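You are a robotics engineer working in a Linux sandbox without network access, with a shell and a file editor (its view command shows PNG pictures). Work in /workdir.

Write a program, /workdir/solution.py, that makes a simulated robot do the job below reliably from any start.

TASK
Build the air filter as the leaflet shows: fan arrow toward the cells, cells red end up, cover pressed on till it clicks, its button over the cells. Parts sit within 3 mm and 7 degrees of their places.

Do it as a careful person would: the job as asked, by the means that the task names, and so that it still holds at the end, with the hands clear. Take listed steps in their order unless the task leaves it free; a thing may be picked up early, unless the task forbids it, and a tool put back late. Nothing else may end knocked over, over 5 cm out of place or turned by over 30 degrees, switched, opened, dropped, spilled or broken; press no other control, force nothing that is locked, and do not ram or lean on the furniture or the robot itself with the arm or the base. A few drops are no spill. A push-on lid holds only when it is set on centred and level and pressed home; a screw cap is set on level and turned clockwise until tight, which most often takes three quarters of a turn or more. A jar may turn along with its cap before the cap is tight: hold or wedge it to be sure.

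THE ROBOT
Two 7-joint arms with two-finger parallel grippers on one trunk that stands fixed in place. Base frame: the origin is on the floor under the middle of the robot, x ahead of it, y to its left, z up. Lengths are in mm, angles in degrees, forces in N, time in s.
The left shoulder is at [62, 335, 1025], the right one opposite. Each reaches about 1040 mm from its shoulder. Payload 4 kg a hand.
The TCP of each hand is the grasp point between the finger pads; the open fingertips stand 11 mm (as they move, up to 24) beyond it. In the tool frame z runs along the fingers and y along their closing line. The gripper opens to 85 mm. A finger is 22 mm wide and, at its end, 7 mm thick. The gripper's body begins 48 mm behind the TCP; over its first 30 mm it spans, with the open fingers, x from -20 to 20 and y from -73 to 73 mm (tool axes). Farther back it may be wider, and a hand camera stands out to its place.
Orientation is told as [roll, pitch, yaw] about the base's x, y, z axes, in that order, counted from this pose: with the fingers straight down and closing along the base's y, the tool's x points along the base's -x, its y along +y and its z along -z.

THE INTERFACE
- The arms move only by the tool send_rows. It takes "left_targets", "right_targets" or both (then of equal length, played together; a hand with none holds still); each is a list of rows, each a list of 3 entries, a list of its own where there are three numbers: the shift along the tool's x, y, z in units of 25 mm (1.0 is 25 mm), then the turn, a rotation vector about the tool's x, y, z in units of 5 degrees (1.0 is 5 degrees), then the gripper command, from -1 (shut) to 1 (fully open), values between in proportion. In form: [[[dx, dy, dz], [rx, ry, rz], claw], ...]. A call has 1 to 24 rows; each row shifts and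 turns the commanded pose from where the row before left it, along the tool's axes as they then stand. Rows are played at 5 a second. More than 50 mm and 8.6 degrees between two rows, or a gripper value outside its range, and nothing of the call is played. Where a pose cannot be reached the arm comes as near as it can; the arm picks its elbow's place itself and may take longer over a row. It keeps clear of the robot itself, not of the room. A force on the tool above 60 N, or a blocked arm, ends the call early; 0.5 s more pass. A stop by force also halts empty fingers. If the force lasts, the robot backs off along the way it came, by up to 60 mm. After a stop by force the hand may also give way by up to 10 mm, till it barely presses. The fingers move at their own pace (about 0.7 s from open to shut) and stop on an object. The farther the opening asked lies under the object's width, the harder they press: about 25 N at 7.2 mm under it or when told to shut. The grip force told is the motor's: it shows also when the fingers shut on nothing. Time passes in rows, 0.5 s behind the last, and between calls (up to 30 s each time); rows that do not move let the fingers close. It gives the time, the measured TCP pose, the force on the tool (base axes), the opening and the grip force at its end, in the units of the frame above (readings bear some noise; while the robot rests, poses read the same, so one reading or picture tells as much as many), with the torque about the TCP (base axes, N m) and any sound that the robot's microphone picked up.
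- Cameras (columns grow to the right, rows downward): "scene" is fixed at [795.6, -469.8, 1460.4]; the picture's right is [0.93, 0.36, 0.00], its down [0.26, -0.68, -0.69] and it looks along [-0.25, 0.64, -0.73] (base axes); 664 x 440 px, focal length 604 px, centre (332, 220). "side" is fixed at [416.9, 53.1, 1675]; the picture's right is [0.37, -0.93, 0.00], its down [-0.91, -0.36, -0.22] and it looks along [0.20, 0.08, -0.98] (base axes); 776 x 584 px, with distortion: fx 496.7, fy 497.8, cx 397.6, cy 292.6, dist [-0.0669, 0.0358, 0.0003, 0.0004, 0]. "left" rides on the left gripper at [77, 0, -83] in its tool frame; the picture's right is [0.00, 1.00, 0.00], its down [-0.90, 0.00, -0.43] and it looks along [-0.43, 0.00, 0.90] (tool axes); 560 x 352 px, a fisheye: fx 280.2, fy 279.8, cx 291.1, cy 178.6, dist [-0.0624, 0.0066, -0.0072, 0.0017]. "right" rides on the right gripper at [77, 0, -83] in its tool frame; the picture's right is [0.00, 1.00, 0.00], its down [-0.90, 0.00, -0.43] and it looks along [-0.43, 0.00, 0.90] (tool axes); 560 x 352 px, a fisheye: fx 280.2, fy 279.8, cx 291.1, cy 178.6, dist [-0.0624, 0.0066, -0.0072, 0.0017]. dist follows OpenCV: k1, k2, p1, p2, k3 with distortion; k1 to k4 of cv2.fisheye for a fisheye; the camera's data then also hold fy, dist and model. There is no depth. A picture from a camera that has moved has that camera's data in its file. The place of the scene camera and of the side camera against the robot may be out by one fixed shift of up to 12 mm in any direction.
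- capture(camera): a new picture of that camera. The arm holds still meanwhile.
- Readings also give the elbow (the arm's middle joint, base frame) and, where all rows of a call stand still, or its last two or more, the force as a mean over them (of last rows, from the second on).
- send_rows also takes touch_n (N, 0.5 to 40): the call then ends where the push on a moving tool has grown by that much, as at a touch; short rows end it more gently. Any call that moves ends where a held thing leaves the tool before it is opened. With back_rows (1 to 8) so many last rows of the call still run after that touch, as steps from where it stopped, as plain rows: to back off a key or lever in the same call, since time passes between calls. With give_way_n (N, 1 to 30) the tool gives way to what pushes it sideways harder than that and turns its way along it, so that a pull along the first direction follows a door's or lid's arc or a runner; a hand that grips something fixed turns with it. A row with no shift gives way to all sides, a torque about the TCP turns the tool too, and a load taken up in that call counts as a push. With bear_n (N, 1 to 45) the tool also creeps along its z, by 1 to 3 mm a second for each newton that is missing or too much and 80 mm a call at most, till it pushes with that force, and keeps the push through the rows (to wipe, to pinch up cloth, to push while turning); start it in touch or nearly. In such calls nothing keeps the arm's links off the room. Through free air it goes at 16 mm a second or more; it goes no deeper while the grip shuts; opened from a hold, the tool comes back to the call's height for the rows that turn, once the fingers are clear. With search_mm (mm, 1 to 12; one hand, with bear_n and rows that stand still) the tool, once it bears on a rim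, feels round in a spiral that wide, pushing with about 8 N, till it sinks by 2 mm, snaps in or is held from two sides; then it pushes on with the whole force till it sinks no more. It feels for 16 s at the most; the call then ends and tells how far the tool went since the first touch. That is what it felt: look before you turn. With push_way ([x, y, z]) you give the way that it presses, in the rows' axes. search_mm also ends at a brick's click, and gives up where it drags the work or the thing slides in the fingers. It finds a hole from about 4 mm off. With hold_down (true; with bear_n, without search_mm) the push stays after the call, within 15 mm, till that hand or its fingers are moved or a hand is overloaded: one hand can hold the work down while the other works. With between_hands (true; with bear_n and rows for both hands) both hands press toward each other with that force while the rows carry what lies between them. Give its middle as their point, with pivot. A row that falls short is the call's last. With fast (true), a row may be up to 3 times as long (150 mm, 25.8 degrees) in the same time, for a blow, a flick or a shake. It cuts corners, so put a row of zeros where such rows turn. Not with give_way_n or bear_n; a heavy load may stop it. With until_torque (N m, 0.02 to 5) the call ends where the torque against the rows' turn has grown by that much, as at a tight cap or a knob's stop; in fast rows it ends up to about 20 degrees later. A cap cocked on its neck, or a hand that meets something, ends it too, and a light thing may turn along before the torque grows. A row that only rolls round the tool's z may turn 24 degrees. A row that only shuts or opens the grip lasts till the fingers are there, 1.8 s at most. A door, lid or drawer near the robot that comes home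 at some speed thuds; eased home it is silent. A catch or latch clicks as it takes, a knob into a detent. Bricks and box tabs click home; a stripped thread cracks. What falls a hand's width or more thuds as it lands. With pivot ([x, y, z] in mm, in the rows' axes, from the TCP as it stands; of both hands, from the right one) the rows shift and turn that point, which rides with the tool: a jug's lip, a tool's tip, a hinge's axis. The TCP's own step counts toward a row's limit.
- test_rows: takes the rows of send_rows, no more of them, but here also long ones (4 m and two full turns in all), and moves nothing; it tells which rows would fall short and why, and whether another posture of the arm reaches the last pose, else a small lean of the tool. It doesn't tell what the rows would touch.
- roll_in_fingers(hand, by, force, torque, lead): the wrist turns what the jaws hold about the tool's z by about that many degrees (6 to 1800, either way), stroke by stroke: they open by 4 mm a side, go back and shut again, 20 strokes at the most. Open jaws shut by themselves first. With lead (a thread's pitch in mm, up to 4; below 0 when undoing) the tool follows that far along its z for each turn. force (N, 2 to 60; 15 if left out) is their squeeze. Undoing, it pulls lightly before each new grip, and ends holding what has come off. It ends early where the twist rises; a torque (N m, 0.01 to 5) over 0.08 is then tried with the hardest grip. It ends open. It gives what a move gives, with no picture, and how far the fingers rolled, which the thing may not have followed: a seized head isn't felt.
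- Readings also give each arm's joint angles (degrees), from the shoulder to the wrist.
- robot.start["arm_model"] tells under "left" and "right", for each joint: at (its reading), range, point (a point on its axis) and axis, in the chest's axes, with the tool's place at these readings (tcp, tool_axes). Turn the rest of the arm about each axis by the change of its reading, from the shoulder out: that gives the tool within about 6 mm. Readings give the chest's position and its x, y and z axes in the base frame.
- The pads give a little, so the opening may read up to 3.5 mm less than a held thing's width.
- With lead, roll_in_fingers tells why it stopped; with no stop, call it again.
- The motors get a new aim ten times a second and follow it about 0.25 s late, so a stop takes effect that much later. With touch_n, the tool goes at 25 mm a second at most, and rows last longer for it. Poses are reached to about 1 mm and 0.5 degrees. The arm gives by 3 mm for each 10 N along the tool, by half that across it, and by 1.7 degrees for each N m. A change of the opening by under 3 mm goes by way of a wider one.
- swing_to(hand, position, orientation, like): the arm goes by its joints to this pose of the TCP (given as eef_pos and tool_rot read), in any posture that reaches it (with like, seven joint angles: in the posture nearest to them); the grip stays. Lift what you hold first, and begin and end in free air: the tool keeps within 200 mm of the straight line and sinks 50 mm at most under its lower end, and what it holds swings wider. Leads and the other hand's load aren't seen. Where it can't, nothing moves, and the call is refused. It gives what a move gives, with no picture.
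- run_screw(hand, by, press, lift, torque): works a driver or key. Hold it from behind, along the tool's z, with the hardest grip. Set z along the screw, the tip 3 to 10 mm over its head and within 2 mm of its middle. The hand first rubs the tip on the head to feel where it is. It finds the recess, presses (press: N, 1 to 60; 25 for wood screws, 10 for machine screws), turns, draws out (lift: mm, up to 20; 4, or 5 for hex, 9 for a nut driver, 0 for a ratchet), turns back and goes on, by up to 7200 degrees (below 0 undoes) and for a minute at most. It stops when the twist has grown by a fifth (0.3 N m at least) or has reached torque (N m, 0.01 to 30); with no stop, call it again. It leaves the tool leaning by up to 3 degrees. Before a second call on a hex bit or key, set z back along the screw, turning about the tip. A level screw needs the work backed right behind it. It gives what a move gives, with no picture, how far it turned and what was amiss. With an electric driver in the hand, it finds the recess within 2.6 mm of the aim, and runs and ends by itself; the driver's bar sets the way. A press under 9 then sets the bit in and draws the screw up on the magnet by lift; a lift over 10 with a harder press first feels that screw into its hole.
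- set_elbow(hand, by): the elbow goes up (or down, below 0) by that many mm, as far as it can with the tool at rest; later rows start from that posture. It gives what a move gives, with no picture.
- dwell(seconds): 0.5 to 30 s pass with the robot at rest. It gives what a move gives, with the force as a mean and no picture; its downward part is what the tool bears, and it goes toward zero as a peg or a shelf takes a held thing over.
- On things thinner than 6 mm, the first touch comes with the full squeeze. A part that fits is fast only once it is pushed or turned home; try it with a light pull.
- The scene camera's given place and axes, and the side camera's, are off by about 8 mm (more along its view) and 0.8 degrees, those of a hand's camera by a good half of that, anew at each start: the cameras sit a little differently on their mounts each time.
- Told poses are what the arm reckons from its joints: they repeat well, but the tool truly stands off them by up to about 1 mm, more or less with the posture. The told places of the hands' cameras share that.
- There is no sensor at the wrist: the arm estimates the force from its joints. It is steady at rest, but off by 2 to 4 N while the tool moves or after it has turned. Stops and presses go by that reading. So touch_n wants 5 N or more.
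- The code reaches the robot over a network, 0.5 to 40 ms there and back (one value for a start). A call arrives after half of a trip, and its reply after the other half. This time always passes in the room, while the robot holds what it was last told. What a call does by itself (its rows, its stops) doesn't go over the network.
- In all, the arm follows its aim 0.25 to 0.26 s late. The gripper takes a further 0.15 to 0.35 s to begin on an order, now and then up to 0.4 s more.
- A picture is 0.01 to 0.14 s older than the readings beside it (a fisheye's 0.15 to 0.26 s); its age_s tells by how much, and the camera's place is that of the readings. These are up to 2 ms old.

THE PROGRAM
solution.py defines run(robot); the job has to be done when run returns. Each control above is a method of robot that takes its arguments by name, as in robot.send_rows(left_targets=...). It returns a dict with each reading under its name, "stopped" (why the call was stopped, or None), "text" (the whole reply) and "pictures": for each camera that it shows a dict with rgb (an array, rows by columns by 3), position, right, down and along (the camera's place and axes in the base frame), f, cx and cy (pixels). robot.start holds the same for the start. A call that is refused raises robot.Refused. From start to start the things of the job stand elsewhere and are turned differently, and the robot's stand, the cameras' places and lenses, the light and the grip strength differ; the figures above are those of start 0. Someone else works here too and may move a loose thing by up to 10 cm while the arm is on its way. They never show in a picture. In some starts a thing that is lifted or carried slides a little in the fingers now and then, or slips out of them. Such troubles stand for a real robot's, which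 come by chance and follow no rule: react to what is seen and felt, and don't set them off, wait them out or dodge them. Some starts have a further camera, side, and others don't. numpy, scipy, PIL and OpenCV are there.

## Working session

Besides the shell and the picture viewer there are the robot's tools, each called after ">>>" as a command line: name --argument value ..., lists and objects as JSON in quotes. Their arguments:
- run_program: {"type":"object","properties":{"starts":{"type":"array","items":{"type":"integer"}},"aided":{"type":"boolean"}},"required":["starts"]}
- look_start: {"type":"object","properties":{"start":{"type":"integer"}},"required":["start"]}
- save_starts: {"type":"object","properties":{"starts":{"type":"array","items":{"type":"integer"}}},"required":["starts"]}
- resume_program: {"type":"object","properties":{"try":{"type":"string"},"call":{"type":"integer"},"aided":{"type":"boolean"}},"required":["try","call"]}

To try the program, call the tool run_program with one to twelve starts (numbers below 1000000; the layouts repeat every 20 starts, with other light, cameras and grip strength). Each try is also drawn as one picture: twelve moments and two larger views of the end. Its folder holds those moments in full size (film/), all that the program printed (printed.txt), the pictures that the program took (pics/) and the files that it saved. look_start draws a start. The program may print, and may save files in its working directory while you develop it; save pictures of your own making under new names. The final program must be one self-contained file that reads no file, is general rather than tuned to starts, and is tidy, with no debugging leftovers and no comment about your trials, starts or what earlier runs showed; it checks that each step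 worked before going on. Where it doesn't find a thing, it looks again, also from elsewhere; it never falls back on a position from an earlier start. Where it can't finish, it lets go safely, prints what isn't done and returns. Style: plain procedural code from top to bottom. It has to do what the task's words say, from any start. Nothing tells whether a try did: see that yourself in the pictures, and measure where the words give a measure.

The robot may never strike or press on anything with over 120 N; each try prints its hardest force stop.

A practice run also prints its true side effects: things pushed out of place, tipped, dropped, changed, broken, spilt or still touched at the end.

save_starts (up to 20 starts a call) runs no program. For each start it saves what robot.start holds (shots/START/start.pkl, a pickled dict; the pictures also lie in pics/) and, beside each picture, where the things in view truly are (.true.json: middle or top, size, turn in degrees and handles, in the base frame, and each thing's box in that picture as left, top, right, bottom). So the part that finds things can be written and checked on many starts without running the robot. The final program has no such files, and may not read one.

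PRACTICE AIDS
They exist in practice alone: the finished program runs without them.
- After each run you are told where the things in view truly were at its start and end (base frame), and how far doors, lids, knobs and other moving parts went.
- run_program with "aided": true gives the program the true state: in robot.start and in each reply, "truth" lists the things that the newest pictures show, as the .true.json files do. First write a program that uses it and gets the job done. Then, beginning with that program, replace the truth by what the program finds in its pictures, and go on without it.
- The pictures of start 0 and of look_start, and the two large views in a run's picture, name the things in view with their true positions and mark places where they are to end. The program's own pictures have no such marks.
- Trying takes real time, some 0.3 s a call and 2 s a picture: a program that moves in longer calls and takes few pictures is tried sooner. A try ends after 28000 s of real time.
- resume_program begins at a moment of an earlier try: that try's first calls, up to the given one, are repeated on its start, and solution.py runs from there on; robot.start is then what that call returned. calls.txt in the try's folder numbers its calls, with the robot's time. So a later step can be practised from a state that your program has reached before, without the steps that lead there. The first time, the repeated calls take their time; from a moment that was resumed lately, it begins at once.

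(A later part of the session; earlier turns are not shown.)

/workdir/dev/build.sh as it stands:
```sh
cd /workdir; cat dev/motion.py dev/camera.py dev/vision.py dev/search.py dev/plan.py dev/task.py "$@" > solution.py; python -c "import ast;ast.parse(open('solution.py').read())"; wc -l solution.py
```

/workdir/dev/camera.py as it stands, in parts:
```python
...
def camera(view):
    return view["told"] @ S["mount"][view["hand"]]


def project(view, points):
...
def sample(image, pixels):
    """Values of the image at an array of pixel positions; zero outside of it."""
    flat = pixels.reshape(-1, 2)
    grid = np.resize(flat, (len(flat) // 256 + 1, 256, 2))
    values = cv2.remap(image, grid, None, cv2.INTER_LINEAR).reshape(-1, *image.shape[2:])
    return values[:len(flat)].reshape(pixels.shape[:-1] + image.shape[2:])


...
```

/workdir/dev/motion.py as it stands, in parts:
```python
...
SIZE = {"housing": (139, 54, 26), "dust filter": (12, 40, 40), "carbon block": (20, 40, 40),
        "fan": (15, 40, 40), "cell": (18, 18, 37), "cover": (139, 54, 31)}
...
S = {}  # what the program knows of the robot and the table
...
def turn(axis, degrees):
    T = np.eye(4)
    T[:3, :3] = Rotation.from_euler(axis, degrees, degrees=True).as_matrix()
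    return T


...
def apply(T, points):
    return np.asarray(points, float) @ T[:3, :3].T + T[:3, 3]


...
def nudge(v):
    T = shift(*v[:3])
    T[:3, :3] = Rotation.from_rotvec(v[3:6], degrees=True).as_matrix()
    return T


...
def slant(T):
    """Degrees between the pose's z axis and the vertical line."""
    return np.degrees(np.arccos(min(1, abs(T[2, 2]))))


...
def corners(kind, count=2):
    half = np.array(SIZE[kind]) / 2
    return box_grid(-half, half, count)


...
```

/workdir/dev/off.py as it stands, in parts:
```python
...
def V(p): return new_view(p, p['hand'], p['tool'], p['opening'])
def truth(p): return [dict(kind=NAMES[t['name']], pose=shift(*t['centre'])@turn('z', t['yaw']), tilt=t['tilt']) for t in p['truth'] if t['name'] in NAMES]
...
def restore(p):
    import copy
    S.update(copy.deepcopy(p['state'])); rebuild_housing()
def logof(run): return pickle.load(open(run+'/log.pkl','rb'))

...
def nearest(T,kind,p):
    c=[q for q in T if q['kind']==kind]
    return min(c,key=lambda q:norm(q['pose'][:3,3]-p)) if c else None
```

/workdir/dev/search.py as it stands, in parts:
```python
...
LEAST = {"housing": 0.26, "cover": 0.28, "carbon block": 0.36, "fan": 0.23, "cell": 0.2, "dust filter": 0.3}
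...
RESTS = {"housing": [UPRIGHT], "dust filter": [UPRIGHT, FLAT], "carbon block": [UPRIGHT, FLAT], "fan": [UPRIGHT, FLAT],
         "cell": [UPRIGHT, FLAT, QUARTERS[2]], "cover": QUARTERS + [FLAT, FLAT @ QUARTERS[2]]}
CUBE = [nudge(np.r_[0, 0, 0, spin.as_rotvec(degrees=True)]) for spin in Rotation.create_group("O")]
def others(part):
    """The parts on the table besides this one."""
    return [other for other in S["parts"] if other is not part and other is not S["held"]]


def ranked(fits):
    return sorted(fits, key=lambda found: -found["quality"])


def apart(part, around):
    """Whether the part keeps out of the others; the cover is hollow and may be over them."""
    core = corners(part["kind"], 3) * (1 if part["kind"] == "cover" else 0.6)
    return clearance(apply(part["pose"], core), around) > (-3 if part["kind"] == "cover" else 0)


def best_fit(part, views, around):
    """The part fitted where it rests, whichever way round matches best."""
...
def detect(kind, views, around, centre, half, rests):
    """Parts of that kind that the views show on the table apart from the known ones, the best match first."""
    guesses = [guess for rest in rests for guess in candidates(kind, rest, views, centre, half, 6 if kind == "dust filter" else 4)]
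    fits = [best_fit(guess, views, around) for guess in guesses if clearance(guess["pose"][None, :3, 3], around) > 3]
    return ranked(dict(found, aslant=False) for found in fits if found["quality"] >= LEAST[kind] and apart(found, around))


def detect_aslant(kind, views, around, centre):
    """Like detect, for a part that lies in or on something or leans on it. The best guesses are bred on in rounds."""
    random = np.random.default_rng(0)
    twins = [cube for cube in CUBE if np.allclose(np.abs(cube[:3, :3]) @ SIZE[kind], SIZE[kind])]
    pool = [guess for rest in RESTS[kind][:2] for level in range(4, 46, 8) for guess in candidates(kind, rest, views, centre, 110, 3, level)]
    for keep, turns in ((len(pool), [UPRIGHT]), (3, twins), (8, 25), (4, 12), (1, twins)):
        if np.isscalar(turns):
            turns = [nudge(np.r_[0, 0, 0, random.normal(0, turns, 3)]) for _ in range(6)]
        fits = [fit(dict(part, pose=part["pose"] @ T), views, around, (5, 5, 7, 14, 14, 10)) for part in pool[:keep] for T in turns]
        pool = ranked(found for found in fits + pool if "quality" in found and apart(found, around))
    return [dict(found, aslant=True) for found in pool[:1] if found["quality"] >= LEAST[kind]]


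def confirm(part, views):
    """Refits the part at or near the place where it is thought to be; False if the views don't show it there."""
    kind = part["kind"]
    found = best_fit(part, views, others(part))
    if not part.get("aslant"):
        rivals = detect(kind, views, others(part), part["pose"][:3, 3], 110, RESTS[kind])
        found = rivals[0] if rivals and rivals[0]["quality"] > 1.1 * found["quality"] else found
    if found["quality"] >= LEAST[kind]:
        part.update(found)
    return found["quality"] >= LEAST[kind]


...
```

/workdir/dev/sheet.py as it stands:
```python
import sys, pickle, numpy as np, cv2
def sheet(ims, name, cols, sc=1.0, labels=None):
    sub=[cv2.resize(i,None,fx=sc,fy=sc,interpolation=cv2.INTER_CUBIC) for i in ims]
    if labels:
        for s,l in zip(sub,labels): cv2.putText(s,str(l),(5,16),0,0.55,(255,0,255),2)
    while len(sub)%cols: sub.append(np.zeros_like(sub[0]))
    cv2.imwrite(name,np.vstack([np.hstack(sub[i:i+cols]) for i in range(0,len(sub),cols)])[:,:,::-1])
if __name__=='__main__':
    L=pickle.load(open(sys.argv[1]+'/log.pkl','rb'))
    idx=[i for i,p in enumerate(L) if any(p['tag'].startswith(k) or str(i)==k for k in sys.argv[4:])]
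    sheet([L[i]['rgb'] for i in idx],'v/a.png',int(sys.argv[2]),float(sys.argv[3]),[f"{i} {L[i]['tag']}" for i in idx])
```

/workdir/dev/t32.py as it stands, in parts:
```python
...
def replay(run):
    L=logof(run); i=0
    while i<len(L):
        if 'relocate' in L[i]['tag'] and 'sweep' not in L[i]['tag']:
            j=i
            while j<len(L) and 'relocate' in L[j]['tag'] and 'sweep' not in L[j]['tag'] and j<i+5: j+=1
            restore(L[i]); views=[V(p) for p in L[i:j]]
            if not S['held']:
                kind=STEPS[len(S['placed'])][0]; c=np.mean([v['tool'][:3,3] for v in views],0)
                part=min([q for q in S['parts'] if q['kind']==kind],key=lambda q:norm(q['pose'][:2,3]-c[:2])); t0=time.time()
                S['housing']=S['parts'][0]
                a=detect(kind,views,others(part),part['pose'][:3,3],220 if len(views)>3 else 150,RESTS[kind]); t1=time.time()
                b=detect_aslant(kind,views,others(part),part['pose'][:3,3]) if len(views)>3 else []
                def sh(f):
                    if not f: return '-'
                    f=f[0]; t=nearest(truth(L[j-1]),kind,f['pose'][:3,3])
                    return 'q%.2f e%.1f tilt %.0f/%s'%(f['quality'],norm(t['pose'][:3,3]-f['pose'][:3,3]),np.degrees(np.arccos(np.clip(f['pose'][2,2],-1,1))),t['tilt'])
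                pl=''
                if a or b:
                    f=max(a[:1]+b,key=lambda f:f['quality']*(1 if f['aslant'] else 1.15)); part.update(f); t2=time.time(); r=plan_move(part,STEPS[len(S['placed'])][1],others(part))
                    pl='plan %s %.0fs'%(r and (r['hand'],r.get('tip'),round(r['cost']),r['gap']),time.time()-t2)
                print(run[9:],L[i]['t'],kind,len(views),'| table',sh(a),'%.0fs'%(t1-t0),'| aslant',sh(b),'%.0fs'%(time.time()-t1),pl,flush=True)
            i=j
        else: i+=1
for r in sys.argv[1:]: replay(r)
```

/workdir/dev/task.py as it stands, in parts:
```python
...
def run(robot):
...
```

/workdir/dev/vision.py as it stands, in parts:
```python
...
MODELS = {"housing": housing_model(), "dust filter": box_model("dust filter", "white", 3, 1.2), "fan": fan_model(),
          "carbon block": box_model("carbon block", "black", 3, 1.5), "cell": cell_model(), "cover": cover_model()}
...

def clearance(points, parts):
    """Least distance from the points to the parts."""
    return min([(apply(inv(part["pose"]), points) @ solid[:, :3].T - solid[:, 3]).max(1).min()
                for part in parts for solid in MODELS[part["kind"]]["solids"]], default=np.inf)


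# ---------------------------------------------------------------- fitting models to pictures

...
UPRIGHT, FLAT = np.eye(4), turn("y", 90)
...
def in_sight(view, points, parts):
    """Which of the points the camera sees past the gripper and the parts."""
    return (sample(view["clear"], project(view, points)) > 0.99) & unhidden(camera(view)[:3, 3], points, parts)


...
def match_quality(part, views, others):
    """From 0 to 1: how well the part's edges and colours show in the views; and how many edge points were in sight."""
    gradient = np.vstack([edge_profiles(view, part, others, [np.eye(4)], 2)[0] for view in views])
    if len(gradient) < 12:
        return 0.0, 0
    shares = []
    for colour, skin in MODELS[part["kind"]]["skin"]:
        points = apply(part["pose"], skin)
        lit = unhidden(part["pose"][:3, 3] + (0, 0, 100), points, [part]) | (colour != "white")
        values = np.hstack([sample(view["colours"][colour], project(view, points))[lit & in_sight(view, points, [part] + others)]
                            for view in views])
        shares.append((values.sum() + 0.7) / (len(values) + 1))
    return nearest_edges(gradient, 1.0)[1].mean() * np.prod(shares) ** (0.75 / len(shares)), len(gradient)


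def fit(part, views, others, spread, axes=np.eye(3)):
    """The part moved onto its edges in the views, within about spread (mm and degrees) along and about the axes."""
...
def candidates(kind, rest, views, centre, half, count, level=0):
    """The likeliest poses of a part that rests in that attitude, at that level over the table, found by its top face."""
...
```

>>> run_program --starts '[5,11,3,4,15,16]' --aided true

```text
start 5: the program ran to its end; ended at 1249 s after 699 calls; force stops 0; side effects: none; picture: runs/014_start5/film.png
truly, at the start (base frame, mm): filter housing middle [635.0, 33.0, 743.0], turned 136.0 degrees; dust filter middle [610.0, -53.0, 750.0], turned 137.0 degrees; carbon block middle [631.0, 159.0, 750.0], turned 36.0 degrees; carbon block middle [519.0, -69.0, 750.0], turned 91.0 degrees; filter fan middle [501.0, -155.0, 750.0], turned 170.0 degrees; battery cell middle [520.0, 36.0, 748.0], turned -73.0 degrees; battery cell middle [556.0, -141.0, 748.0], turned 156.0 degrees; filter cover middle [511.0, 153.0, 745.0], turned -130.0 degrees; air filter leaflet middle [779.0, 264.0, 863.0], turned -53.0 degrees; yellow cloth middle [775.0, -317.0, 747.0], its own corners [[727.0, -315.0, 731.0], [801.0, -371.0, 731.0], [856.0, -329.0, 731.0], [749.0, -194.0, 731.0]], 27% lying open
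truly, at the end (base frame, mm): filter housing middle [634.0, 35.0, 743.0], turned 136.0 degrees; dust filter middle [674.0, -4.0, 754.0], turned -44.0 degrees; carbon block middle [643.0, 26.0, 754.0], turned 136.0 degrees; carbon block middle [660.0, 10.0, 754.0], turned 136.0 degrees; filter fan middle [628.0, 41.0, 754.0], turned 136.0 degrees; battery cell middle [514.0, -60.0, 748.0], turned -3.0 degrees; battery cell middle [614.0, 54.0, 766.0], turned -142.0 degrees; filter cover middle [511.0, 153.0, 745.0], turned -130.0 degrees
274 DROP fan
276 LOST [-9. 21.]
298 RELOCATE fan True 0.62 [638.36 -43.56 737.58] [-1.  0.  0.]  err [-0.6 -0.6  0.6] tilt 90
298 plan fan ('right', ('tip', 0), 4, 0)
334 plan fan ('right', ('tip', 90), 142, 30)
339 pick fan False 85.2 0.0
339 plan fan ('right', ('tip', 90), 131, 40)
347 pick fan False 85.2 0.1
347 plan fan ('left', ('tip', 90), 128, 40)
358 pick fan False 85.2 0.1
358 plan fan ('left', ('tip', 90), 143, 30)
371 pick fan False 85.2 0.0
371 plan fan ('left', ('tip', 90), 143, 30)
463 DROP cell
466 LOST [36. -0.]
549 SEARCH cell False
549 RELOCATE cell False 0.79 [605.69  60.46 750.08] [0. 0. 1.]  err [ -7.3   6.5 -16.9] tilt 24
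586 APPROACH failed
593 APPROACH failed
600 APPROACH failed
614 PUT ASIDE
634 APPROACH failed
641 APPROACH failed
648 APPROACH failed
662 PUT ASIDE
684 APPROACH failed
691 APPROACH failed
698 APPROACH failed
712 PUT ASIDE
738 APPROACH failed
745 APPROACH failed
752 APPROACH failed
766 PUT ASIDE
787 APPROACH failed
794 APPROACH failed
801 APPROACH failed
815 PUT ASIDE
836 LOST [31. 58.]
851 RELOCATE cell True 0.67 [508.49 -22.65 739.08] [-1.  0. -0.]  err [-0.5 -0.6  0.1] tilt 90
851 plan cell ('left', ('tip', 90), 127, 40)
918 APPROACH failed
925 APPROACH failed
932 APPROACH failed
946 PUT ASIDE
962 LOST [ 21. 151.]
962 pick cell False 26.1 0.1
984 RELOCATE cell True 0.49 [510.51 -56.28 748.58] [0. 0. 1.]  err [0.5 0.7 0.6] tilt 0
1012 APPROACH failed
1019 APPROACH failed
1026 APPROACH failed
1040 PUT ASIDE
1065 APPROACH failed
1073 APPROACH failed
1080 APPROACH failed
1094 PUT ASIDE
1114 APPROACH failed
1121 APPROACH failed
1128 APPROACH failed
1142 PUT ASIDE
1162 APPROACH failed
1169 APPROACH failed
1176 APPROACH failed
1189 PUT ASIDE
1215 APPROACH failed
1222 APPROACH failed
1229 APPROACH failed
1243 PUT ASIDE
Not fitted: cell, cell, cover

start 11: the program ran to its end; ended at 897 s after 418 calls; force stops 0; side effects: none; picture: runs/014_start11/film.png
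truly, at the start (base frame, mm): filter housing middle [648.0, 196.0, 743.0], turned 133.0 degrees; dust filter middle [611.0, 70.0, 750.0], turned -45.0 degrees; carbon block middle [746.0, -47.0, 750.0], turned -107.0 degrees; carbon block middle [410.0, 51.0, 750.0], turned 18.0 degrees; filter fan middle [556.0, -84.0, 750.0], turned -8.0 degrees; battery cell middle [686.0, 25.0, 748.0], turned 47.0 degrees; battery cell middle [704.0, -139.0, 748.0], turned 154.0 degrees; filter cover middle [527.0, 116.0, 745.0], turned 4.0 degrees; air filter leaflet middle [851.0, 351.0, 863.0], turned -44.0 degrees
truly, at the end (base frame, mm): filter housing middle [648.0, 195.0, 743.0], turned 133.0 degrees; dust filter middle [686.0, 154.0, 754.0], turned -47.0 degrees; carbon block middle [656.0, 186.0, 754.0], turned -47.0 degrees; carbon block middle [672.0, 168.0, 754.0], turned -47.0 degrees; filter fan middle [642.0, 202.0, 754.0], turned 133.0 degrees; battery cell middle [627.0, 217.0, 752.0], turned -32.0 degrees; battery cell middle [611.0, 234.0, 752.0], turned 178.0 degrees; filter cover middle [524.0, -65.0, 799.0], turned 120.0 degrees
164 plan carbon block ('right', ('tip', 0), 15, 12)
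198 plan carbon block ('right', ('tip', 0), 15, 12)
299 DROP fan
301 LOST [-35.  14.]
331 RELOCATE fan True 0.65 [663.19 157.02 794.34] [-0. -0.  1.] ASLANT err [-0.8 -1.   0.3] tilt 0
331 plan fan ('left', ('tip', 0), 2, 1)
427 DROP cell
429 LOST [-8. 13.]
456 RELOCATE cell True 0.59 [642.17 178.45 793.18] [ 0. -0.  1.] ASLANT err [ 0.2 -0.5  1.2] tilt 0
456 plan cell ('left', ('tip', 0), 2, 1)
551 DROP cell
552 LOST [ 58. -16.]
568 RELOCATE cell True 0.62 [511.94 223.86 739.45] [-1.  0.  0.]  err [-0.1 -1.1  0.5] tilt 90
568 plan cell ('left', ('tip', 90), 127, 40)
664 DROP cover
666 LOST [ 5. -6.]
684 RELOCATE cover True 0.52 [720.13 269.31 745.95] [ 0.  0. -1.]  err [-0.9 -0.7  1. ] tilt 180
684 plan cover ('left', ('tip', -90), 127, 40)
724 plan cover ('left', ('tip', 0), 0, 0)
755 plan cover ('right', ('tip', -90), 126, 50)
763 pick cover False 85.1 0.0
763 plan cover ('left', ('tip', 90), 126, 40)
777 pick cover False 84.9 0.2
777 plan cover ('right', ('tip', -90), 126, 50)
787 pick cover False 85.1 0.1
787 plan cover ('left', ('tip', 90), 126, 40)
796 pick cover False 84.9 0.0
796 plan cover ('right', ('tip', -90), 126, 50)
806 pick cover False 85.1 0.1
806 plan cover ('left', ('tip', 90), 126, 40)
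816 pick cover False 84.9 0.1
816 plan cover ('right', ('tip', -90), 126, 50)
825 pick cover False 85.1 0.0
825 plan cover ('left', ('tip', 90), 126, 40)
834 pick cover False 84.9 0.0
834 plan cover ('right', ('tip', -90), 126, 50)
844 pick cover False 85.1 0.0
844 plan cover ('left', ('tip', 90), 126, 40)
853 pick cover False 84.9 0.0
853 plan cover ('right', ('tip', -90), 126, 50)
863 pick cover False 85.1 0.0
863 plan cover ('left', ('tip', 90), 126, 40)
872 pick cover False 84.9 0.0
872 plan cover ('right', ('tip', -90), 126, 50)
882 pick cover False 85.1 0.1
882 plan cover ('left', ('tip', 90), 126, 40)
891 pick cover False 84.9 0.0
Not fitted: cover

start 3: the program ran to its end; ended at 1126 s after 570 calls; force stops 0; side effects: none; picture: runs/014_start3/film.png
truly, at the start (base frame, mm): filter housing middle [656.0, 140.0, 743.0], turned 26.0 degrees; dust filter middle [622.0, 244.0, 750.0], turned 169.0 degrees; carbon block middle [494.0, 26.0, 750.0], turned -94.0 degrees; carbon block middle [644.0, -22.0, 750.0], turned 17.0 degrees; filter fan middle [681.0, 36.0, 750.0], turned -167.0 degrees; battery cell middle [518.0, 81.0, 748.0], turned -179.0 degrees; battery cell middle [647.0, -178.0, 748.0], turned 44.0 degrees; filter cover middle [437.0, 121.0, 745.0], turned -135.0 degrees
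truly, at the end (base frame, mm): filter housing middle [653.0, 136.0, 743.0], turned 26.0 degrees; dust filter middle [602.0, 111.0, 754.0], turned -154.0 degrees; carbon block middle [621.0, 120.0, 754.0], turned -154.0 degrees; carbon block middle [642.0, 130.0, 754.0], turned 26.0 degrees; filter fan middle [661.0, 139.0, 754.0], turned 26.0 degrees; battery cell middle [700.0, 159.0, 752.0], turned -77.0 degrees; battery cell middle [680.0, 149.0, 752.0], turned -69.0 degrees; filter cover middle [653.0, 136.0, 764.0], turned 26.0 degrees
256 DROP fan
257 LOST [-26.  13.]
274 RELOCATE fan True 0.53 [588.15 174.8  748.99] [ 0.  0. -1.]  err [-0.8 -0.2 -1. ] tilt 90
274 plan fan ('left', ('tip', 90), 139, 30)
285 pick fan False 84.8 0.1
285 plan fan ('left', ('tip', 90), 127, 50)
373 DROP cell
375 LOST [-2. 11.]
403 RELOCATE cell True 0.68 [648.31 148.22 791.29] [0. 0. 1.] ASLANT err [-0.7  0.2 -0.7] tilt 0
403 plan cell ('left', ('tip', 0), 2, 0)
428 LOST [ 1. 13.]
428 pick cell False 25.5 0.1
454 RELOCATE cell True 0.68 [647.77 144.27 791.22] [ 0. -0.  1.] ASLANT err [-0.2  0.3 -0.8] tilt 0
454 plan cell ('left', ('tip', 0), 2, 0)
488 LOST [-181.  -93.]
511 RELOCATE cell True 0.76 [567.44 -26.12 737.99] [-1.  0.  0.]  err [ 0.4  0.9 -1. ] tilt 90
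511 plan cell ('left', ('tip', 0), 1, 0)
556 plan cell ('left', ('tip', 0), 1, 0)
581 plan cell ('right', ('tip', 90), 141, 30)
606 LOST [-169.  -97.]
606 pick cell False 26.5 0.1
621 RELOCATE cell True 0.57 [526.72 -25.29 747.49] [0. 0. 1.]  err [ 0.7  0.7 -0.5] tilt 0
648 LOST [-184.  -90.]
648 pick cell False 26.0 0.0
671 RELOCATE cell True 0.78 [556.07 -31.46 737.99] [-1.  0. -0.]  err [ 1.1  0.5 -1. ] tilt 90
671 plan cell ('right', ('tip', 90), 142, 30)
738 DROP cell
740 LOST [-46.  -2.]
766 RELOCATE cell True 0.68 [610.52 117.05 790.98] [0. 0. 1.] ASLANT err [-0.5  0.  -1. ] tilt 0
766 plan cell ('left', ('tip', 0), 2, 1)
829 LOST [-95. -74.]
844 RELOCATE cell True 0.67 [645.63  40.   737.99] [-1.  0. -0.]  err [-0.4 -0.  -1. ] tilt 90
844 plan cell ('left', ('tip', 90), 128, 40)
859 LOST [-64. -84.]
859 pick cell False 26.0 0.1
878 RELOCATE cell True 0.63 [642.26  41.75 737.99] [-1.  0. -0.]  err [-0.7 -0.3 -1. ] tilt 90
878 plan cell ('left', ('tip', 90), 128, 40)
976 DROP cover
979 LOST [ 9. -8.]
995 RELOCATE cover True 0.7 [740.13  45.51 744.49] [ 0.  0. -1.]  err [-0.9  0.5 -0.5] tilt 180
995 plan cover ('left', ('tip', -90), 126, 40)
1042 plan cover ('left', ('tip', 90), 129, 50)
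The air filter is built.

start 4: the program ran to its end; ended at 904 s after 432 calls; force stops 0; side effects: none; picture: runs/014_start4/film.png
truly, at the start (base frame, mm): filter housing middle [613.0, 65.0, 743.0], turned 34.0 degrees; dust filter middle [363.0, 55.0, 750.0], turned 43.0 degrees; carbon block middle [540.0, -85.0, 750.0], turned -10.0 degrees; carbon block middle [453.0, -46.0, 750.0], turned -52.0 degrees; filter fan middle [642.0, 208.0, 750.0], turned 65.0 degrees; battery cell middle [616.0, -170.0, 748.0], turned 20.0 degrees; battery cell middle [747.0, -183.0, 748.0], turned -138.0 degrees; filter cover middle [466.0, 173.0, 745.0], turned 55.0 degrees; yellow cloth middle [811.0, -281.0, 747.0], its own corners [[762.0, -280.0, 731.0], [836.0, -336.0, 731.0], [891.0, -294.0, 731.0], [784.0, -158.0, 731.0]], 27% lying open
truly, at the end (base frame, mm): filter housing middle [614.0, 65.0, 743.0], turned 34.0 degrees; dust filter middle [567.0, 33.0, 754.0], turned -146.0 degrees; carbon block middle [584.0, 44.0, 754.0], turned -146.0 degrees; carbon block middle [604.0, 58.0, 754.0], turned -146.0 degrees; filter fan middle [622.0, 70.0, 754.0], turned 34.0 degrees; battery cell middle [658.0, 94.0, 752.0], turned 19.0 degrees; battery cell middle [639.0, 82.0, 752.0], turned -67.0 degrees; filter cover middle [614.0, 65.0, 764.0], turned 34.0 degrees
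278 DROP fan
280 LOST [ -8. -20.]
308 RELOCATE fan True 0.44 [619.27 -14.62 738.04] [-1.  0.  0.]  err [0.3 0.4 1. ] tilt 90
308 plan fan ('right', ('tip', 90), 148, 30)
318 pick fan False 84.9 0.0
318 plan fan ('left', ('tip', 90), 131, 40)
330 pick fan False 84.9 0.0
330 plan fan ('left', ('tip', 90), 132, 40)
436 DROP cell
437 LOST [-30.  15.]
470 RELOCATE cell True 0.7 [581.39  59.66 792.84] [0. 0. 1.] ASLANT err [0.4 0.7 0.8] tilt 0
470 plan cell ('left', ('tip', 0), 2, 1)
569 DROP cell
571 LOST [ 3. 20.]
593 RELOCATE cell True 0.72 [588.38 115.11 739.54] [-1.  0.  0.]  err [0.4 1.1 0.5] tilt 90
593 plan cell ('left', ('tip', 0), 3, 0)
627 plan cell ('left', ('tip', 90), 131, 40)
712 pick cover False 68.1 0.1
728 RELOCATE cover True 0.87 [533.98 206.63 746.04] [0. 0. 1.]  err [-0.   0.6  1. ] tilt 0
756 DROP cover
759 LOST [ -2. -18.]
776 RELOCATE cover True 0.68 [681.16 -19.28 746.04] [ 0.  0. -1.]  err [0.2 0.7 1. ] tilt 180
776 plan cover ('left', ('tip', -90), 130, 40)
822 plan cover ('left', ('tip', 90), 129, 40)
The air filter is built.

start 15: the program ran to its end; ended at 894 s after 455 calls; force stops 0; side effects: none; picture: runs/014_start15/film.png
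truly, at the start (base frame, mm): filter housing middle [704.0, 163.0, 743.0], turned -7.0 degrees; dust filter middle [707.0, -3.0, 750.0], turned 114.0 degrees; carbon block middle [615.0, -42.0, 750.0], turned -67.0 degrees; carbon block middle [548.0, 195.0, 750.0], turned -158.0 degrees; filter fan middle [752.0, -89.0, 750.0], turned 165.0 degrees; battery cell middle [698.0, 69.0, 748.0], turned -7.0 degrees; battery cell middle [721.0, -153.0, 748.0], turned 110.0 degrees; filter cover middle [864.0, 33.0, 745.0], turned 171.0 degrees; yellow cloth middle [625.0, -372.0, 747.0], its own corners [[591.0, -337.0, 731.0], [604.0, -429.0, 731.0], [673.0, -438.0, 731.0], [693.0, -266.0, 731.0]], 27% lying open
truly, at the end (base frame, mm): filter housing middle [699.0, 165.0, 743.0], turned -7.0 degrees; dust filter middle [643.0, 171.0, 754.0], turned 174.0 degrees; carbon block middle [663.0, 169.0, 754.0], turned -7.0 degrees; carbon block middle [686.0, 166.0, 754.0], turned 174.0 degrees; filter fan middle [708.0, 164.0, 754.0], turned -7.0 degrees; battery cell middle [729.0, 162.0, 752.0], turned -89.0 degrees; battery cell middle [752.0, 158.0, 752.0], turned 40.0 degrees; filter cover middle [699.0, 165.0, 764.0], turned -7.0 degrees; yellow cloth middle [625.0, -372.0, 747.0], its own corners [[591.0, -337.0, 731.0], [604.0, -429.0, 731.0], [673.0, -438.0, 731.0], [693.0, -266.0, 731.0]], 27% lying open
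149 LOST [-51. -97.]
164 RELOCATE dust filter True 0.8 [649.11  44.42 735.68] [-1.  0.  0.]  err [-0.9 -0.6 -0.3] tilt 90
164 plan dust filter ('left', ('tip', 90), 142, 30)
314 plan fan ('right', ('tip', 0), 9, 6)
374 DROP fan
376 LOST [-13.   9.]
401 RELOCATE fan True 0.69 [684.51 172.75 793.6 ] [ 0. -0.  1.] ASLANT err [-0.5 -1.3 -0.4] tilt 0
401 plan fan ('left', ('tip', 0), 2, 1)
500 DROP cell
502 LOST [50.  9.]
528 RELOCATE cell True 0.67 [752.25 165.73 770.12] [0. 0. 1.] ASLANT err [-0.8 -1.3  0.1] tilt 0
528 plan cell ('left', ('tip', 0), 7, 6)
622 DROP cell
624 LOST [ -0. -15.]
639 RELOCATE cell True 0.74 [701.97 109.01 738.68] [-1.  0. -0.]  err [-1.  -1.  -0.3] tilt 90
639 plan cell ('right', ('tip', -90), 127, 50)
720 plan cover ('left', ('tip', 0), 62, 30)
779 DROP cover
782 LOST [-2. -1.]
810 RELOCATE cover True 0.89 [696.85 161.35 789.28] [-0.1  0.   1. ] ASLANT err [-1.1 -0.6  0.3] tilt 4
810 plan cover ('left', ('tip', 0), 6, 4)
The air filter is built.

start 16: the program ran to its end; ended at 805 s after 390 calls; force stops 0; side effects: none; picture: runs/014_start16/film.png
truly, at the start (base frame, mm): filter housing middle [673.0, -80.0, 743.0], turned -171.0 degrees; dust filter middle [359.0, 150.0, 750.0], turned 36.0 degrees; carbon block middle [556.0, 61.0, 750.0], turned -30.0 degrees; carbon block middle [695.0, 117.0, 750.0], turned 148.0 degrees; filter fan middle [554.0, -48.0, 750.0], turned 73.0 degrees; battery cell middle [402.0, 104.0, 748.0], turned -146.0 degrees; battery cell middle [576.0, -133.0, 748.0], turned -66.0 degrees; filter cover middle [520.0, 145.0, 745.0], turned -144.0 degrees; air filter leaflet middle [816.0, 287.0, 863.0], turned -48.0 degrees; yellow cloth middle [811.0, -281.0, 747.0], its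 own corners [[762.0, -280.0, 731.0], [836.0, -336.0, 731.0], [891.0, -294.0, 731.0], [784.0, -158.0, 731.0]], 27% lying open
truly, at the end (base frame, mm): filter housing middle [671.0, -80.0, 743.0], turned -171.0 degrees; dust filter middle [727.0, -72.0, 754.0], turned 9.0 degrees; carbon block middle [707.0, -74.0, 754.0], turned -171.0 degrees; carbon block middle [684.0, -78.0, 754.0], turned -171.0 degrees; filter fan middle [663.0, -81.0, 754.0], turned -171.0 degrees; battery cell middle [642.0, -84.0, 752.0], turned 157.0 degrees; battery cell middle [619.0, -89.0, 752.0], turned -122.0 degrees; filter cover middle [671.0, -80.0, 764.0], turned -171.0 degrees
269 DROP fan
272 LOST [10.  0.]
299 RELOCATE fan True 0.56 [662.32 -80.25 762.57] [ 0.  -0.7  0.7] ASLANT err [-0.7 -0.3 -1.4] tilt 49
299 plan fan ('right', ('tip', 90), 67, 17)
403 DROP cell
406 LOST [ 6. -8.]
432 RELOCATE cell True 0.6 [662.94 -72.77 791.9 ] [0. 0. 1.] ASLANT err [-1.1  0.2 -0.1] tilt 0
432 plan cell ('right', ('tip', 0), 2, 1)
510 pick cell False 84.7 0.0
528 DROP cell
530 LOST [ -6. -17.]
545 RELOCATE cell True 0.74 [674.53 -32.86 738.09] [-1.  0.  0.]  err [-0.5  0.1 -0.9] tilt 90
545 plan cell ('left', ('tip', -90), 129, 50)
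650 DROP cover
652 LOST [  6. -13.]
667 RELOCATE cover True 0.65 [630.44  28.62 744.59] [ 0.  0. -1.]  err [-0.6 -0.4 -0.4] tilt 180
667 plan cover ('left', ('tip', -90), 127, 40)
712 plan cover ('left', ('tip', 90), 139, 30)
722 pick cover False 85.1 0.1
722 plan cover ('left', ('tip', 90), 139, 30)
The air filter is built.
```

```bash
cd /workdir; cat > dev/t41.py <<'E'
exec(open('dev/off.py').read())
L=logof('runs/014_start11'); ims=[]
for i,p in enumerate(L):
    if 725<p['t']<800 and p['tag'].startswith('pick') and not p['state']['held']:
        restore(p); S['housing']=S['parts'][0]; part=S['parts'][1]; v=V(p); b=part['pose'].copy(); f=best_fit(part,[v],others(part))
        print(i,'was',b[:3,3].round(),'x',b[:3,0].round(1),'z',b[:3,2].round(1),'| own q%.2f'%f['quality'],f['pose'][:3,0].round(1),[('%.2f'%r['quality'],r['pose'][:3,3].round().tolist(),r['pose'][:3,0].round(1).tolist(),r['pose'][:3,2].round(1).tolist()) for r in detect('cover',[v],others(part),b[:3,3],110,RESTS['cover'])[:2]],[t['centre'] for t in p['truth'] if 'cover' in t['name']])
        ims.append(p['rgb'])
L=logof('runs/014_start5'); P=[p for p in L if 466<p['t'] and 'relocate' in p['tag']][:5]
restore(P[0]); views=[V(p) for p in P]; S['housing']=S['parts'][0]; c=np.mean([v['tool'][:3,3] for v in views],0)
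part=min([q for q in S['parts'] if q['kind']=='cell'],key=lambda q:norm(q['pose'][:2,3]-c[:2]))
print([t for t in P[0]['truth'] if 'cell' in t['name']]); print(detect_aslant('cell',views,others(part),part['pose'][:3,3]))
apart=lambda *a:True
f=detect_aslant('cell',views,others(part),part['pose'][:3,3]); print(f, f and clearance(apply(f[0]['pose'],corners('cell',3)*0.6),others(part)))
sheet(ims[:5]+[p['rgb'] for p in P[:3]],'v/a.png',4,0.8,['']*8)
E
python dev/t41.py
```

```text
90 was [523. -65. 800.] x [0. 0. 1.] z [ 1.  0. -0.] | own q0.69 [0. 0. 1.] [('0.68', [524.0, -65.0, 800.0], [0.0, 0.0, -1.0], [1.0, 0.0, 0.0]), ('0.68', [524.0, -65.0, 800.0], [0.0, 0.0, -1.0], [-1.0, -0.0, -0.0])] [[524.0, -64.0, 799.0]]
93 was [523. -66. 800.] x [0. 0. 1.] z [ 0.5 -0.9  0. ] | own q0.30 [0. 0. 1.] [('0.64', [524.0, -66.0, 800.0], [-0.0, 0.0, -1.0], [-0.5, 0.9, 0.0]), ('0.42', [504.0, -62.0, 800.0], [0.0, 0.0, -1.0], [-0.7, -0.7, -0.0])] [[524.0, -65.0, 799.0]]
94 was [524. -66. 800.] x [-0.  0. -1.] z [-0.5  0.9  0. ] | own q0.34 [-0.  0. -1.] [('0.66', [523.0, -66.0, 800.0], [-0.0, 0.0, -1.0], [0.5, -0.9, -0.0]), ('0.61', [536.0, -18.0, 800.0], [0.0, 0.0, -1.0], [0.7, 0.7, 0.0])] [[524.0, -65.0, 799.0]]
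95 was [523. -66. 800.] x [-0.  0. -1.] z [ 0.5 -0.9 -0. ] | own q0.30 [ 0. -0.  1.] [('0.64', [524.0, -66.0, 800.0], [-0.0, 0.0, -1.0], [-0.5, 0.9, 0.0]), ('0.44', [526.0, -52.0, 800.0], [0.0, 0.0, -1.0], [-0.9, -0.5, -0.0])] [[524.0, -65.0, 799.0]]
96 was [524. -66. 800.] x [-0.  0. -1.] z [-0.5  0.9  0. ] | own q0.33 [-0.  0. -1.] [('0.64', [523.0, -66.0, 800.0], [-0.0, 0.0, -1.0], [0.5, -0.9, -0.0]), ('0.59', [535.0, -17.0, 800.0], [0.0, 0.0, -1.0], [0.7, 0.7, 0.0])] [[524.0, -65.0, 799.0]]
[{'name': 'battery cell', 'centre': [520.0, 36.0, 748.0], 'size': [18.0, 18.0, 37.0], 'yaw': -73.0, 'tilt': 0, 'foot_top_z': [730.0, 767.0]}, {'name': 'battery cell', 'centre': [613.0, 54.0, 767.0], 'size': [18.0, 18.0, 37.0], 'yaw': -143.0, 'tilt': 24, 'foot_top_z': [745.0, 788.0]}]
[]
[{'kind': 'cell', 'pose': array([[ -0.99785975,  -0.0652531 ,   0.00423732, 519.17460919],
       [  0.06525596,  -0.99786841,   0.00054005,  35.5268704 ],
       [  0.00419305,   0.00081541,   0.99999088, 748.64728044],
       [  0.        ,   0.        ,   0.        ,   1.        ]]), 'quality': np.float64(0.5685400142846145), 'seen': 236, 'aslant': True}] -8.779570228888726
```

View /workdir/v/a.png

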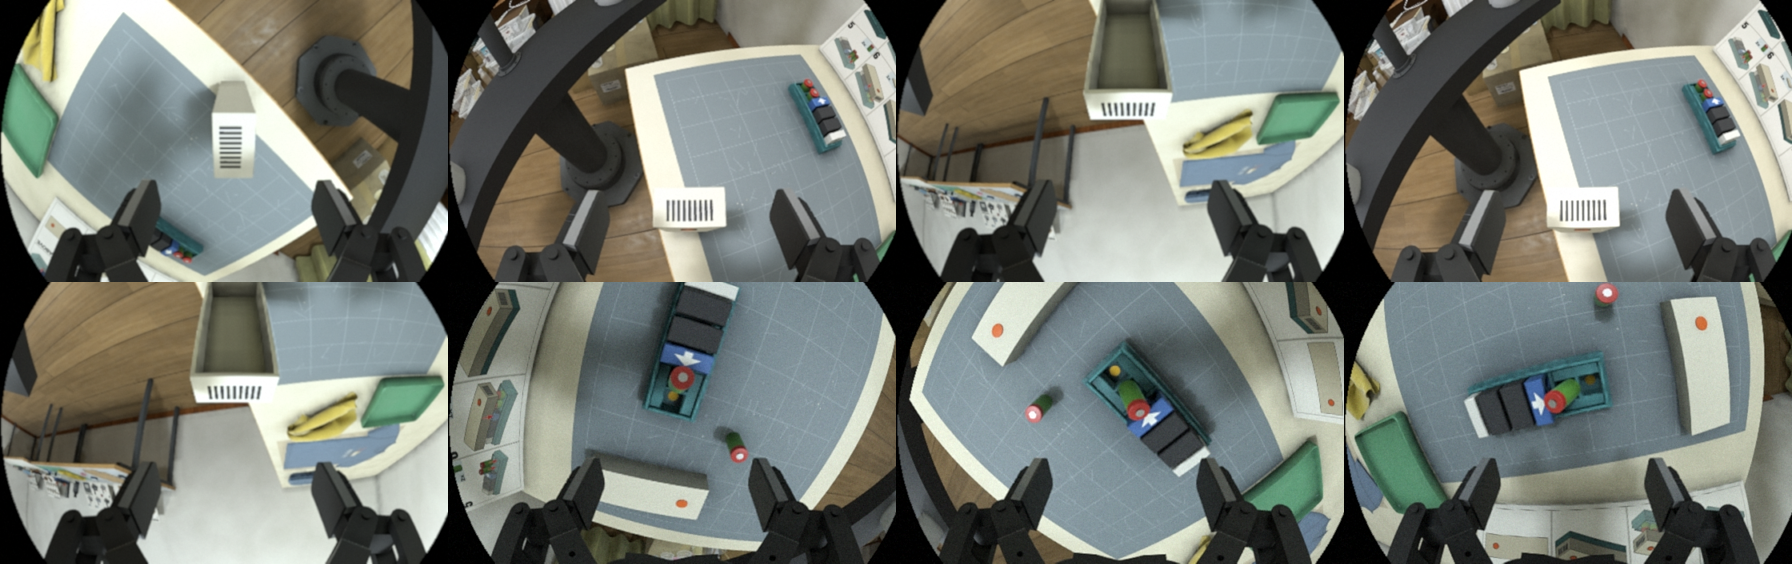

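```bash
cd /workdir; python - <<'E'
s=open('/workdir/dev/vision.py').read()
a=s.index('def clearance('); b=s.index('# ---------------------------------------------------------------- fitting')
s=s[:a]+'''def distances(points, parts):
    """For each point, about how far it is from the nearest of the parts; below zero inside of one."""
    gaps = [(apply(inv(part["pose"]), points) @ solid[:, :3].T - solid[:, 3]).max(1)
            for part in parts for solid in MODELS[part["kind"]]["solids"]]
    return np.min(gaps + [np.full(len(points), np.inf)], 0)


def clearance(points, parts):
    return distances(points, parts).min()


'''+s[b:]
old=s[s.index('        values = np.hstack([sample(view["colours"]'):s.index('        shares.append')]
s=s.replace(old,'''        values = []
        for view in views:
            way = camera(view)[:3, 3] - points
            not_edge_on = distances(points + 3 * way / norm(way, axis=1)[:, None], [part]) > 1
            counted = lit & not_edge_on & in_sight(view, points, [part] + others)
            values += list(sample(view["colours"][colour], project(view, points))[counted])
''').replace('shares.append((values.sum() + 0.7)','shares.append((sum(values) + 0.7)')
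open('/workdir/dev/vision.py','w').write(s)
E
cat > dev/t42.py <<'E'
exec(open('dev/off.py').read())
L=logof('runs/014_start5'); P=[p for p in L if 466<p['t'] and 'relocate' in p['tag']][:5]
restore(P[0]); views=[V(p) for p in P]; S['housing']=S['parts'][0]; c=np.mean([v['tool'][:3,3] for v in views],0)
part=min([q for q in S['parts'] if q['kind']=='cell'],key=lambda q:norm(q['pose'][:2,3]-c[:2])); around=others(part); kind='cell'; centre=part['pose'][:3,3]
pool = [guess for rest in RESTS[kind][:2] for level in range(4, 46, 8) for guess in candidates(kind, rest, views, centre, 110, 3, level)]
for g in pool:
    if norm(g['pose'][:2,3]-(613,54))<30:
        f=fit(g, views, around, (5, 5, 7, 14, 14, 10)); print(g['pose'][:3,3].round(),round(slant(g['pose'])),'->',f['pose'][:3,3].round(),round(slant(f['pose'])),'%.2f'%f['quality'],'%.1f'%clearance(apply(f['pose'],corners('cell',3)*0.6),around))
E
python dev/t42.py; python dev/t41.py | head -5 | cut -c1-200
```

```text
[618.  50. 753.] 0 -> [618.  49. 764.] 2 0.51 -4.1
[618.  50. 761.] 0 -> [616.  49. 765.] 5 0.48 -2.3
[618.  50. 769.] 0 -> [616.  50. 765.] 4 0.55 -2.0
[618.  50. 777.] 0 -> [617.  50. 770.] 5 0.47 -2.3
[618.  48. 785.] 0 -> [618.  50. 779.] 9 0.25 -2.8
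[616.  46. 793.] 0 -> [618.  51. 791.] 5 0.11 5.1
[618.  62. 793.] 0 -> [621.  63. 790.] 20 0.04 5.3
[618.  56. 743.] 90 -> [618.  57. 744.] 85 0.22 -3.5
[602.  64. 743.] 90 -> [600.  65. 751.] 89 0.08 0.6
[618.  54. 751.] 90 -> [617.  55. 748.] 84 0.06 -3.3
[602.  64. 751.] 90 -> [600.  66. 752.] 84 0.08 0.6
[622.  54. 759.] 90 -> [623.  51. 757.] 86 0.08 -7.1
[602.  64. 759.] 90 -> [601.  65. 754.] 79 0.09 -0.4
[610.  56. 767.] 90 -> [614.  51. 757.] 84 0.07 -3.7
[626.  54. 767.] 90 -> [623.  53. 771.] 81 0.04 -6.6
[610.  54. 775.] 90 -> [608.  55. 776.] 88 0.05 3.8
[626.  52. 775.] 90 -> [628.  52. 775.] 88 0.02 -4.7
[610.  56. 783.] 90 -> [608.  56. 778.] 86 0.05 4.7
[626.  52. 783.] 90 -> [628.  51. 783.] 86 0.02 2.5
[614.  40. 783.] 90 -> [614.  41. 781.] 83 0.07 0.7
90 was [523. -65. 800.] x [0. 0. 1.] z [ 1.  0. -0.] | own q0.69 [0. 0. 1.] [('0.68', [524.0, -65.0, 800.0], [0.0, 0.0, -1.0], [1.0, 0.0, 0.0]), ('0.68', [524.0, -65.0, 800.0], [0.0, 0.0, -1.0], [-1.0
93 was [523. -66. 800.] x [0. 0. 1.] z [ 0.5 -0.9  0. ] | own q0.63 [0. 0. 1.] [('0.64', [524.0, -66.0, 800.0], [-0.0, 0.0, -1.0], [-0.5, 0.9, 0.0]), ('0.61', [524.0, -66.0, 800.0], [-0.0, 0.0, -1.0],
94 was [524. -66. 800.] x [-0.  0. -1.] z [-0.5  0.9  0. ] | own q0.34 [-0.  0. -1.] [('0.66', [523.0, -66.0, 800.0], [-0.0, 0.0, -1.0], [0.5, -0.9, -0.0]), ('0.61', [536.0, -18.0, 800.0], [0.0, 0.0, 
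95 was [523. -66. 800.] x [-0.  0. -1.] z [ 0.5 -0.9 -0. ] | own q0.62 [ 0. -0.  1.] [('0.64', [524.0, -66.0, 800.0], [-0.0, 0.0, -1.0], [-0.5, 0.9, 0.0]), ('0.63', [524.0, -66.0, 800.0], [0.0, -0.0, 
96 was [524. -66. 800.] x [-0.  0. -1.] z [-0.5  0.9  0. ] | own q0.33 [-0.  0. -1.] [('0.64', [523.0, -66.0, 800.0], [-0.0, 0.0, -1.0], [0.5, -0.9, -0.0]), ('0.59', [535.0, -17.0, 800.0], [0.0, 0.0, 
```

```bash
cd /workdir; python - <<'E'
s=open('/workdir/dev/search.py').read()
a=s.index('def detect_aslant('); b=s.index('def confirm(')
s=s[:a]+'''def detect_aslant(kind, views, around, centre):
    """Like detect, for a part that lies in or on something or leans on it. The best guesses are varied in rounds."""
    random, twins = np.random.default_rng(0), [other for other in around if other["kind"] == kind]
    alike = [cube for cube in CUBE if np.allclose(np.abs(cube[:3, :3]) @ SIZE[kind], SIZE[kind])]
    pool = [guess for rest in RESTS[kind][:2] for level in range(4, 46, 8) for guess in candidates(kind, rest, views, centre, 110, 3, level)]
    for keep, turns in ((len(pool), [UPRIGHT]), (3, alike), (8, 25), (6, 25), (4, 12), (1, alike)):
        if np.isscalar(turns):
            turns = [nudge(np.r_[0, 0, 0, random.normal(0, turns, 3)]) for _ in range(6)]
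        fits = [fit(dict(part, pose=part["pose"] @ T), views, around, (5, 5, 7, 14, 14, 10)) for part in pool[:keep] for T in turns]
        pool = [found for found in fits + pool if "quality" in found and apart(found, twins)]
        pool.sort(key=lambda found: -found["quality"] * (1 if apart(found, around) else 0.75))
    return [dict(found, aslant=True) for found in pool[:1] if found["quality"] >= LEAST[kind]]


'''+s[b:]
open('/workdir/dev/search.py','w').write(s)
s=open('/workdir/dev/t32.py').read()
s=s.replace("    L=logof(run); i=0\n","    L=logof(run); i=0; n=0\n").replace("print(run[9:],","n+=1; f=max(a[:1]+b,key=lambda f:f['quality']*(1 if f['aslant'] else 1.15),default=None); t=f and nearest(truth(L[j-1]),kind,f['pose'][:3,3])\n                if not f or not r or norm(t['pose'][:3,3]-f['pose'][:3,3])>2.5: print(run[5:],")
s=s.replace("for r in sys.argv[1:]: replay(r)","""    return n
import multiprocessing; cv2.setNumThreads(1)
with multiprocessing.Pool(2) as pool: print('cases',sum(pool.map(replay,sys.argv[1:],1)))""")
open('/workdir/dev/t32.py','w').write(s)
E
export OMP_NUM_THREADS=1 OPENBLAS_NUM_THREADS=1; time python dev/t32.py runs/012_start[25] runs/013_* runs/014_start{5,16,15} 2>&1 | tail -22
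```

```text
    result = (True, func(*args, **kwds))
                    ~~~~^^^^^^^^^^^^^^^
    return list(map(*args))
  File "/workdir/dev/t32.py", line 25, in replay
    if not f or not r or norm(t['pose'][:3,3]-f['pose'][:3,3])>2.5: print(run[5:],L[i]['t'],kind,len(views),'| table',sh(a),'%.0fs'%(t1-t0),'| aslant',sh(b),'%.0fs'%(time.time()-t1),pl,flush=True)
                              ~^^^^^^^^
TypeError: 'NoneType' object is not subscriptable
"""

The above exception was the direct cause of the following exception:

Traceback (most recent call last):
  File "/workdir/dev/t32.py", line 30, in <module>
    with multiprocessing.Pool(2) as pool: print('cases',sum(pool.map(replay,sys.argv[1:],1)))
                                                            ~~~~~~~~^^^^^^^^^^^^^^^^^^^^^^^
TypeError: 'NoneType' object is not subscriptable
real	7m15.001s
user	12m59.678s
sys	0m3.277s
```

```bash
cd /workdir; python - <<'E'
s=open('/workdir/dev/t32.py').read()
s=s.replace("if not f or not r or norm","if not f or not r or not t or norm").replace("                    return 'q%.2f e","                    if not t: return 'q%.2f no truth'%f['quality']\n                    return 'q%.2f e")
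open('/workdir/dev/t32.py','w').write(s)
E
export OMP_NUM_THREADS=1 OPENBLAS_NUM_THREADS=1; python dev/t32.py runs/014_start{5,16,15} runs/012_start[25] runs/013_*  > /tmp/t32.out 2>&1; cut -c1-170 /tmp/t32.out
```

```text
014_start15 783.5 cover 5 | table - 5s | aslant q0.43 e15.9 tilt 93/4 17s plan ('left', 90, 119, 14) 1s
012_start5 385.8 carbon block 5 | table q0.37 e22.9 tilt 90/64 1s | aslant q0.74 e6.5 tilt 91/2 12s plan None 1s
013_start11 351.9 carbon block 5 | table q0.50 e9.1 tilt 90/47 1s | aslant q0.62 e13.6 tilt 95/47 16s plan ('left', 0, 86, 8) 3s
013_start11 1102.5 cover 5 | table q0.34 e776.0 tilt 90/180 5s | aslant q0.35 e821.0 tilt 90/180 17s plan ('right', -90, 135, 14) 0s
013_start11 1166.0 cover 5 | table - 6s | aslant q0.29 e767.7 tilt 98/180 16s plan ('left', 90, 137, 14) 1s
013_start11 1223.2 cover 5 | table - 6s | aslant q0.35 e797.1 tilt 83/180 16s plan ('right', -90, 98, 14) 1s
013_start11 1336.5 cover 5 | table - 7s | aslant - 15s 
013_start8 331.6 carbon block 5 | table q0.45 e17.1 tilt 90/81 1s | aslant q0.58 e3.3 tilt 83/81 13s plan ('right', -90, 139, 14) 2s
013_start7 950.4 cover 3 | table q0.70 no truth 4s | aslant - 1s plan ('left', -90, 128, 14) 1s
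013_start8 1321.3 cell 5 | table - 1s | aslant q0.77 e0.9 tilt 1/0 12s plan None 3s
cases 66
```

```bash
cd /workdir; python - <<'E'
s=open('/workdir/dev/search.py').read()
s=s.replace('''def apart(part, around):
    """Whether the part keeps out of the others; the cover is hollow and may be over them."""
    core = corners(part["kind"], 3) * (1 if part["kind"] == "cover" else 0.6)
    return clearance(apply(part["pose"], core), around) > (-3 if part["kind"] == "cover" else 0)
''','''def apart(part, around):
    """Whether the part keeps out of the others, within 3 mm; the cover is hollow and may be over them."""
    return clearance(apply(part["pose"], corners(part["kind"], 3) * (1 if part["kind"] == "cover" else 0.6)), around) > -3
''')
s=s.replace('''    random, twins = np.random.default_rng(0), [other for other in around if other["kind"] == kind]
''','''    random = np.random.default_rng(0)
''').replace('''        pool = [found for found in fits + pool if "quality" in found and apart(found, twins)]
        pool.sort(key=lambda found: -found["quality"] * (1 if apart(found, around) else 0.75))
''','''        pool = ranked(found for found in fits + pool if "quality" in found and apart(found, around))
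''')
open('/workdir/dev/search.py','w').write(s)
E
export OMP_NUM_THREADS=1 OPENBLAS_NUM_THREADS=1; python dev/t32.py runs/014_start{5,16,15} runs/012_start[25] runs/013_start{8,2,1,5,7}  > /tmp/t32.out 2>&1; cut -c1-170 /tmp/t32.out
```

```text
014_start15 783.5 cover 5 | table - 6s | aslant q0.29 e19.6 tilt 87/4 16s plan ('left', -90, 108, 14) 1s
012_start5 385.8 carbon block 5 | table q0.37 e22.9 tilt 90/64 1s | aslant q0.44 e19.8 tilt 96/64 12s plan None 2s
013_start8 331.6 carbon block 5 | table q0.48 e13.5 tilt 0/81 1s | aslant q0.58 e3.0 tilt 85/81 14s plan ('left', 0, 82, 8) 2s
013_start7 950.4 cover 3 | table q0.70 no truth 3s | aslant - 1s plan ('left', -90, 128, 14) 1s
cases 55
```

```bash
cd /workdir; sed -i 's/for keep, turns in ((len(pool), \[UPRIGHT\]), (3, alike)/for keep, turns in ((len(pool), [UPRIGHT, turn("z", 180)]), (3, alike)/' dev/search.py; cat > dev/t42.py <<'E'
exec(open('dev/off.py').read())
L=logof('runs/014_start15'); P=[p for p in L if 782<p['t'] and 'relocate' in p['tag']][:5]
restore(P[0]); views=[V(p) for p in P]; S['housing']=S['parts'][0]; part=S['parts'][1]; around=others(part); kind='cover'; centre=part['pose'][:3,3]
pool = [guess for rest in RESTS[kind][:2] for level in range(4, 46, 8) for guess in candidates(kind, rest, views, centre, 110, 3, level)]
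R=ranked(fit(dict(g,pose=g['pose']@T), views, around, (5, 5, 7, 14, 14, 10)) for g in pool for T in (UPRIGHT,turn('z',180)))
for f in R[:8]: print(f['pose'][:3,3].round(),round(slant(f['pose'])),'%.2f'%f['quality'],'%.1f'%clearance(apply(f['pose'],corners('cover',3)),around))
print([(f['pose'][:3,3],f['quality']) for f in detect_aslant(kind,views,around,centre)])
E
python dev/t42.py
```

```text
[697. 161. 789.] 4 0.89 0.1
[697. 161. 789.] 4 0.89 0.1
[700. 160. 777.] 8 0.44 -1.1
[700. 160. 776.] 8 0.42 -1.3
[690. 153. 778.] 88 0.41 -6.6
[690. 153. 778.] 88 0.41 -6.6
[690. 153. 778.] 88 0.40 -6.6
[691. 154. 778.] 85 0.37 -5.6
[(array([696.85002328, 161.34990467, 789.26688025]), np.float64(0.8943883132484508))]
```

```bash
cd /workdir; sh dev/build.sh dev/debug.py
```

```text
1315 solution.py
```

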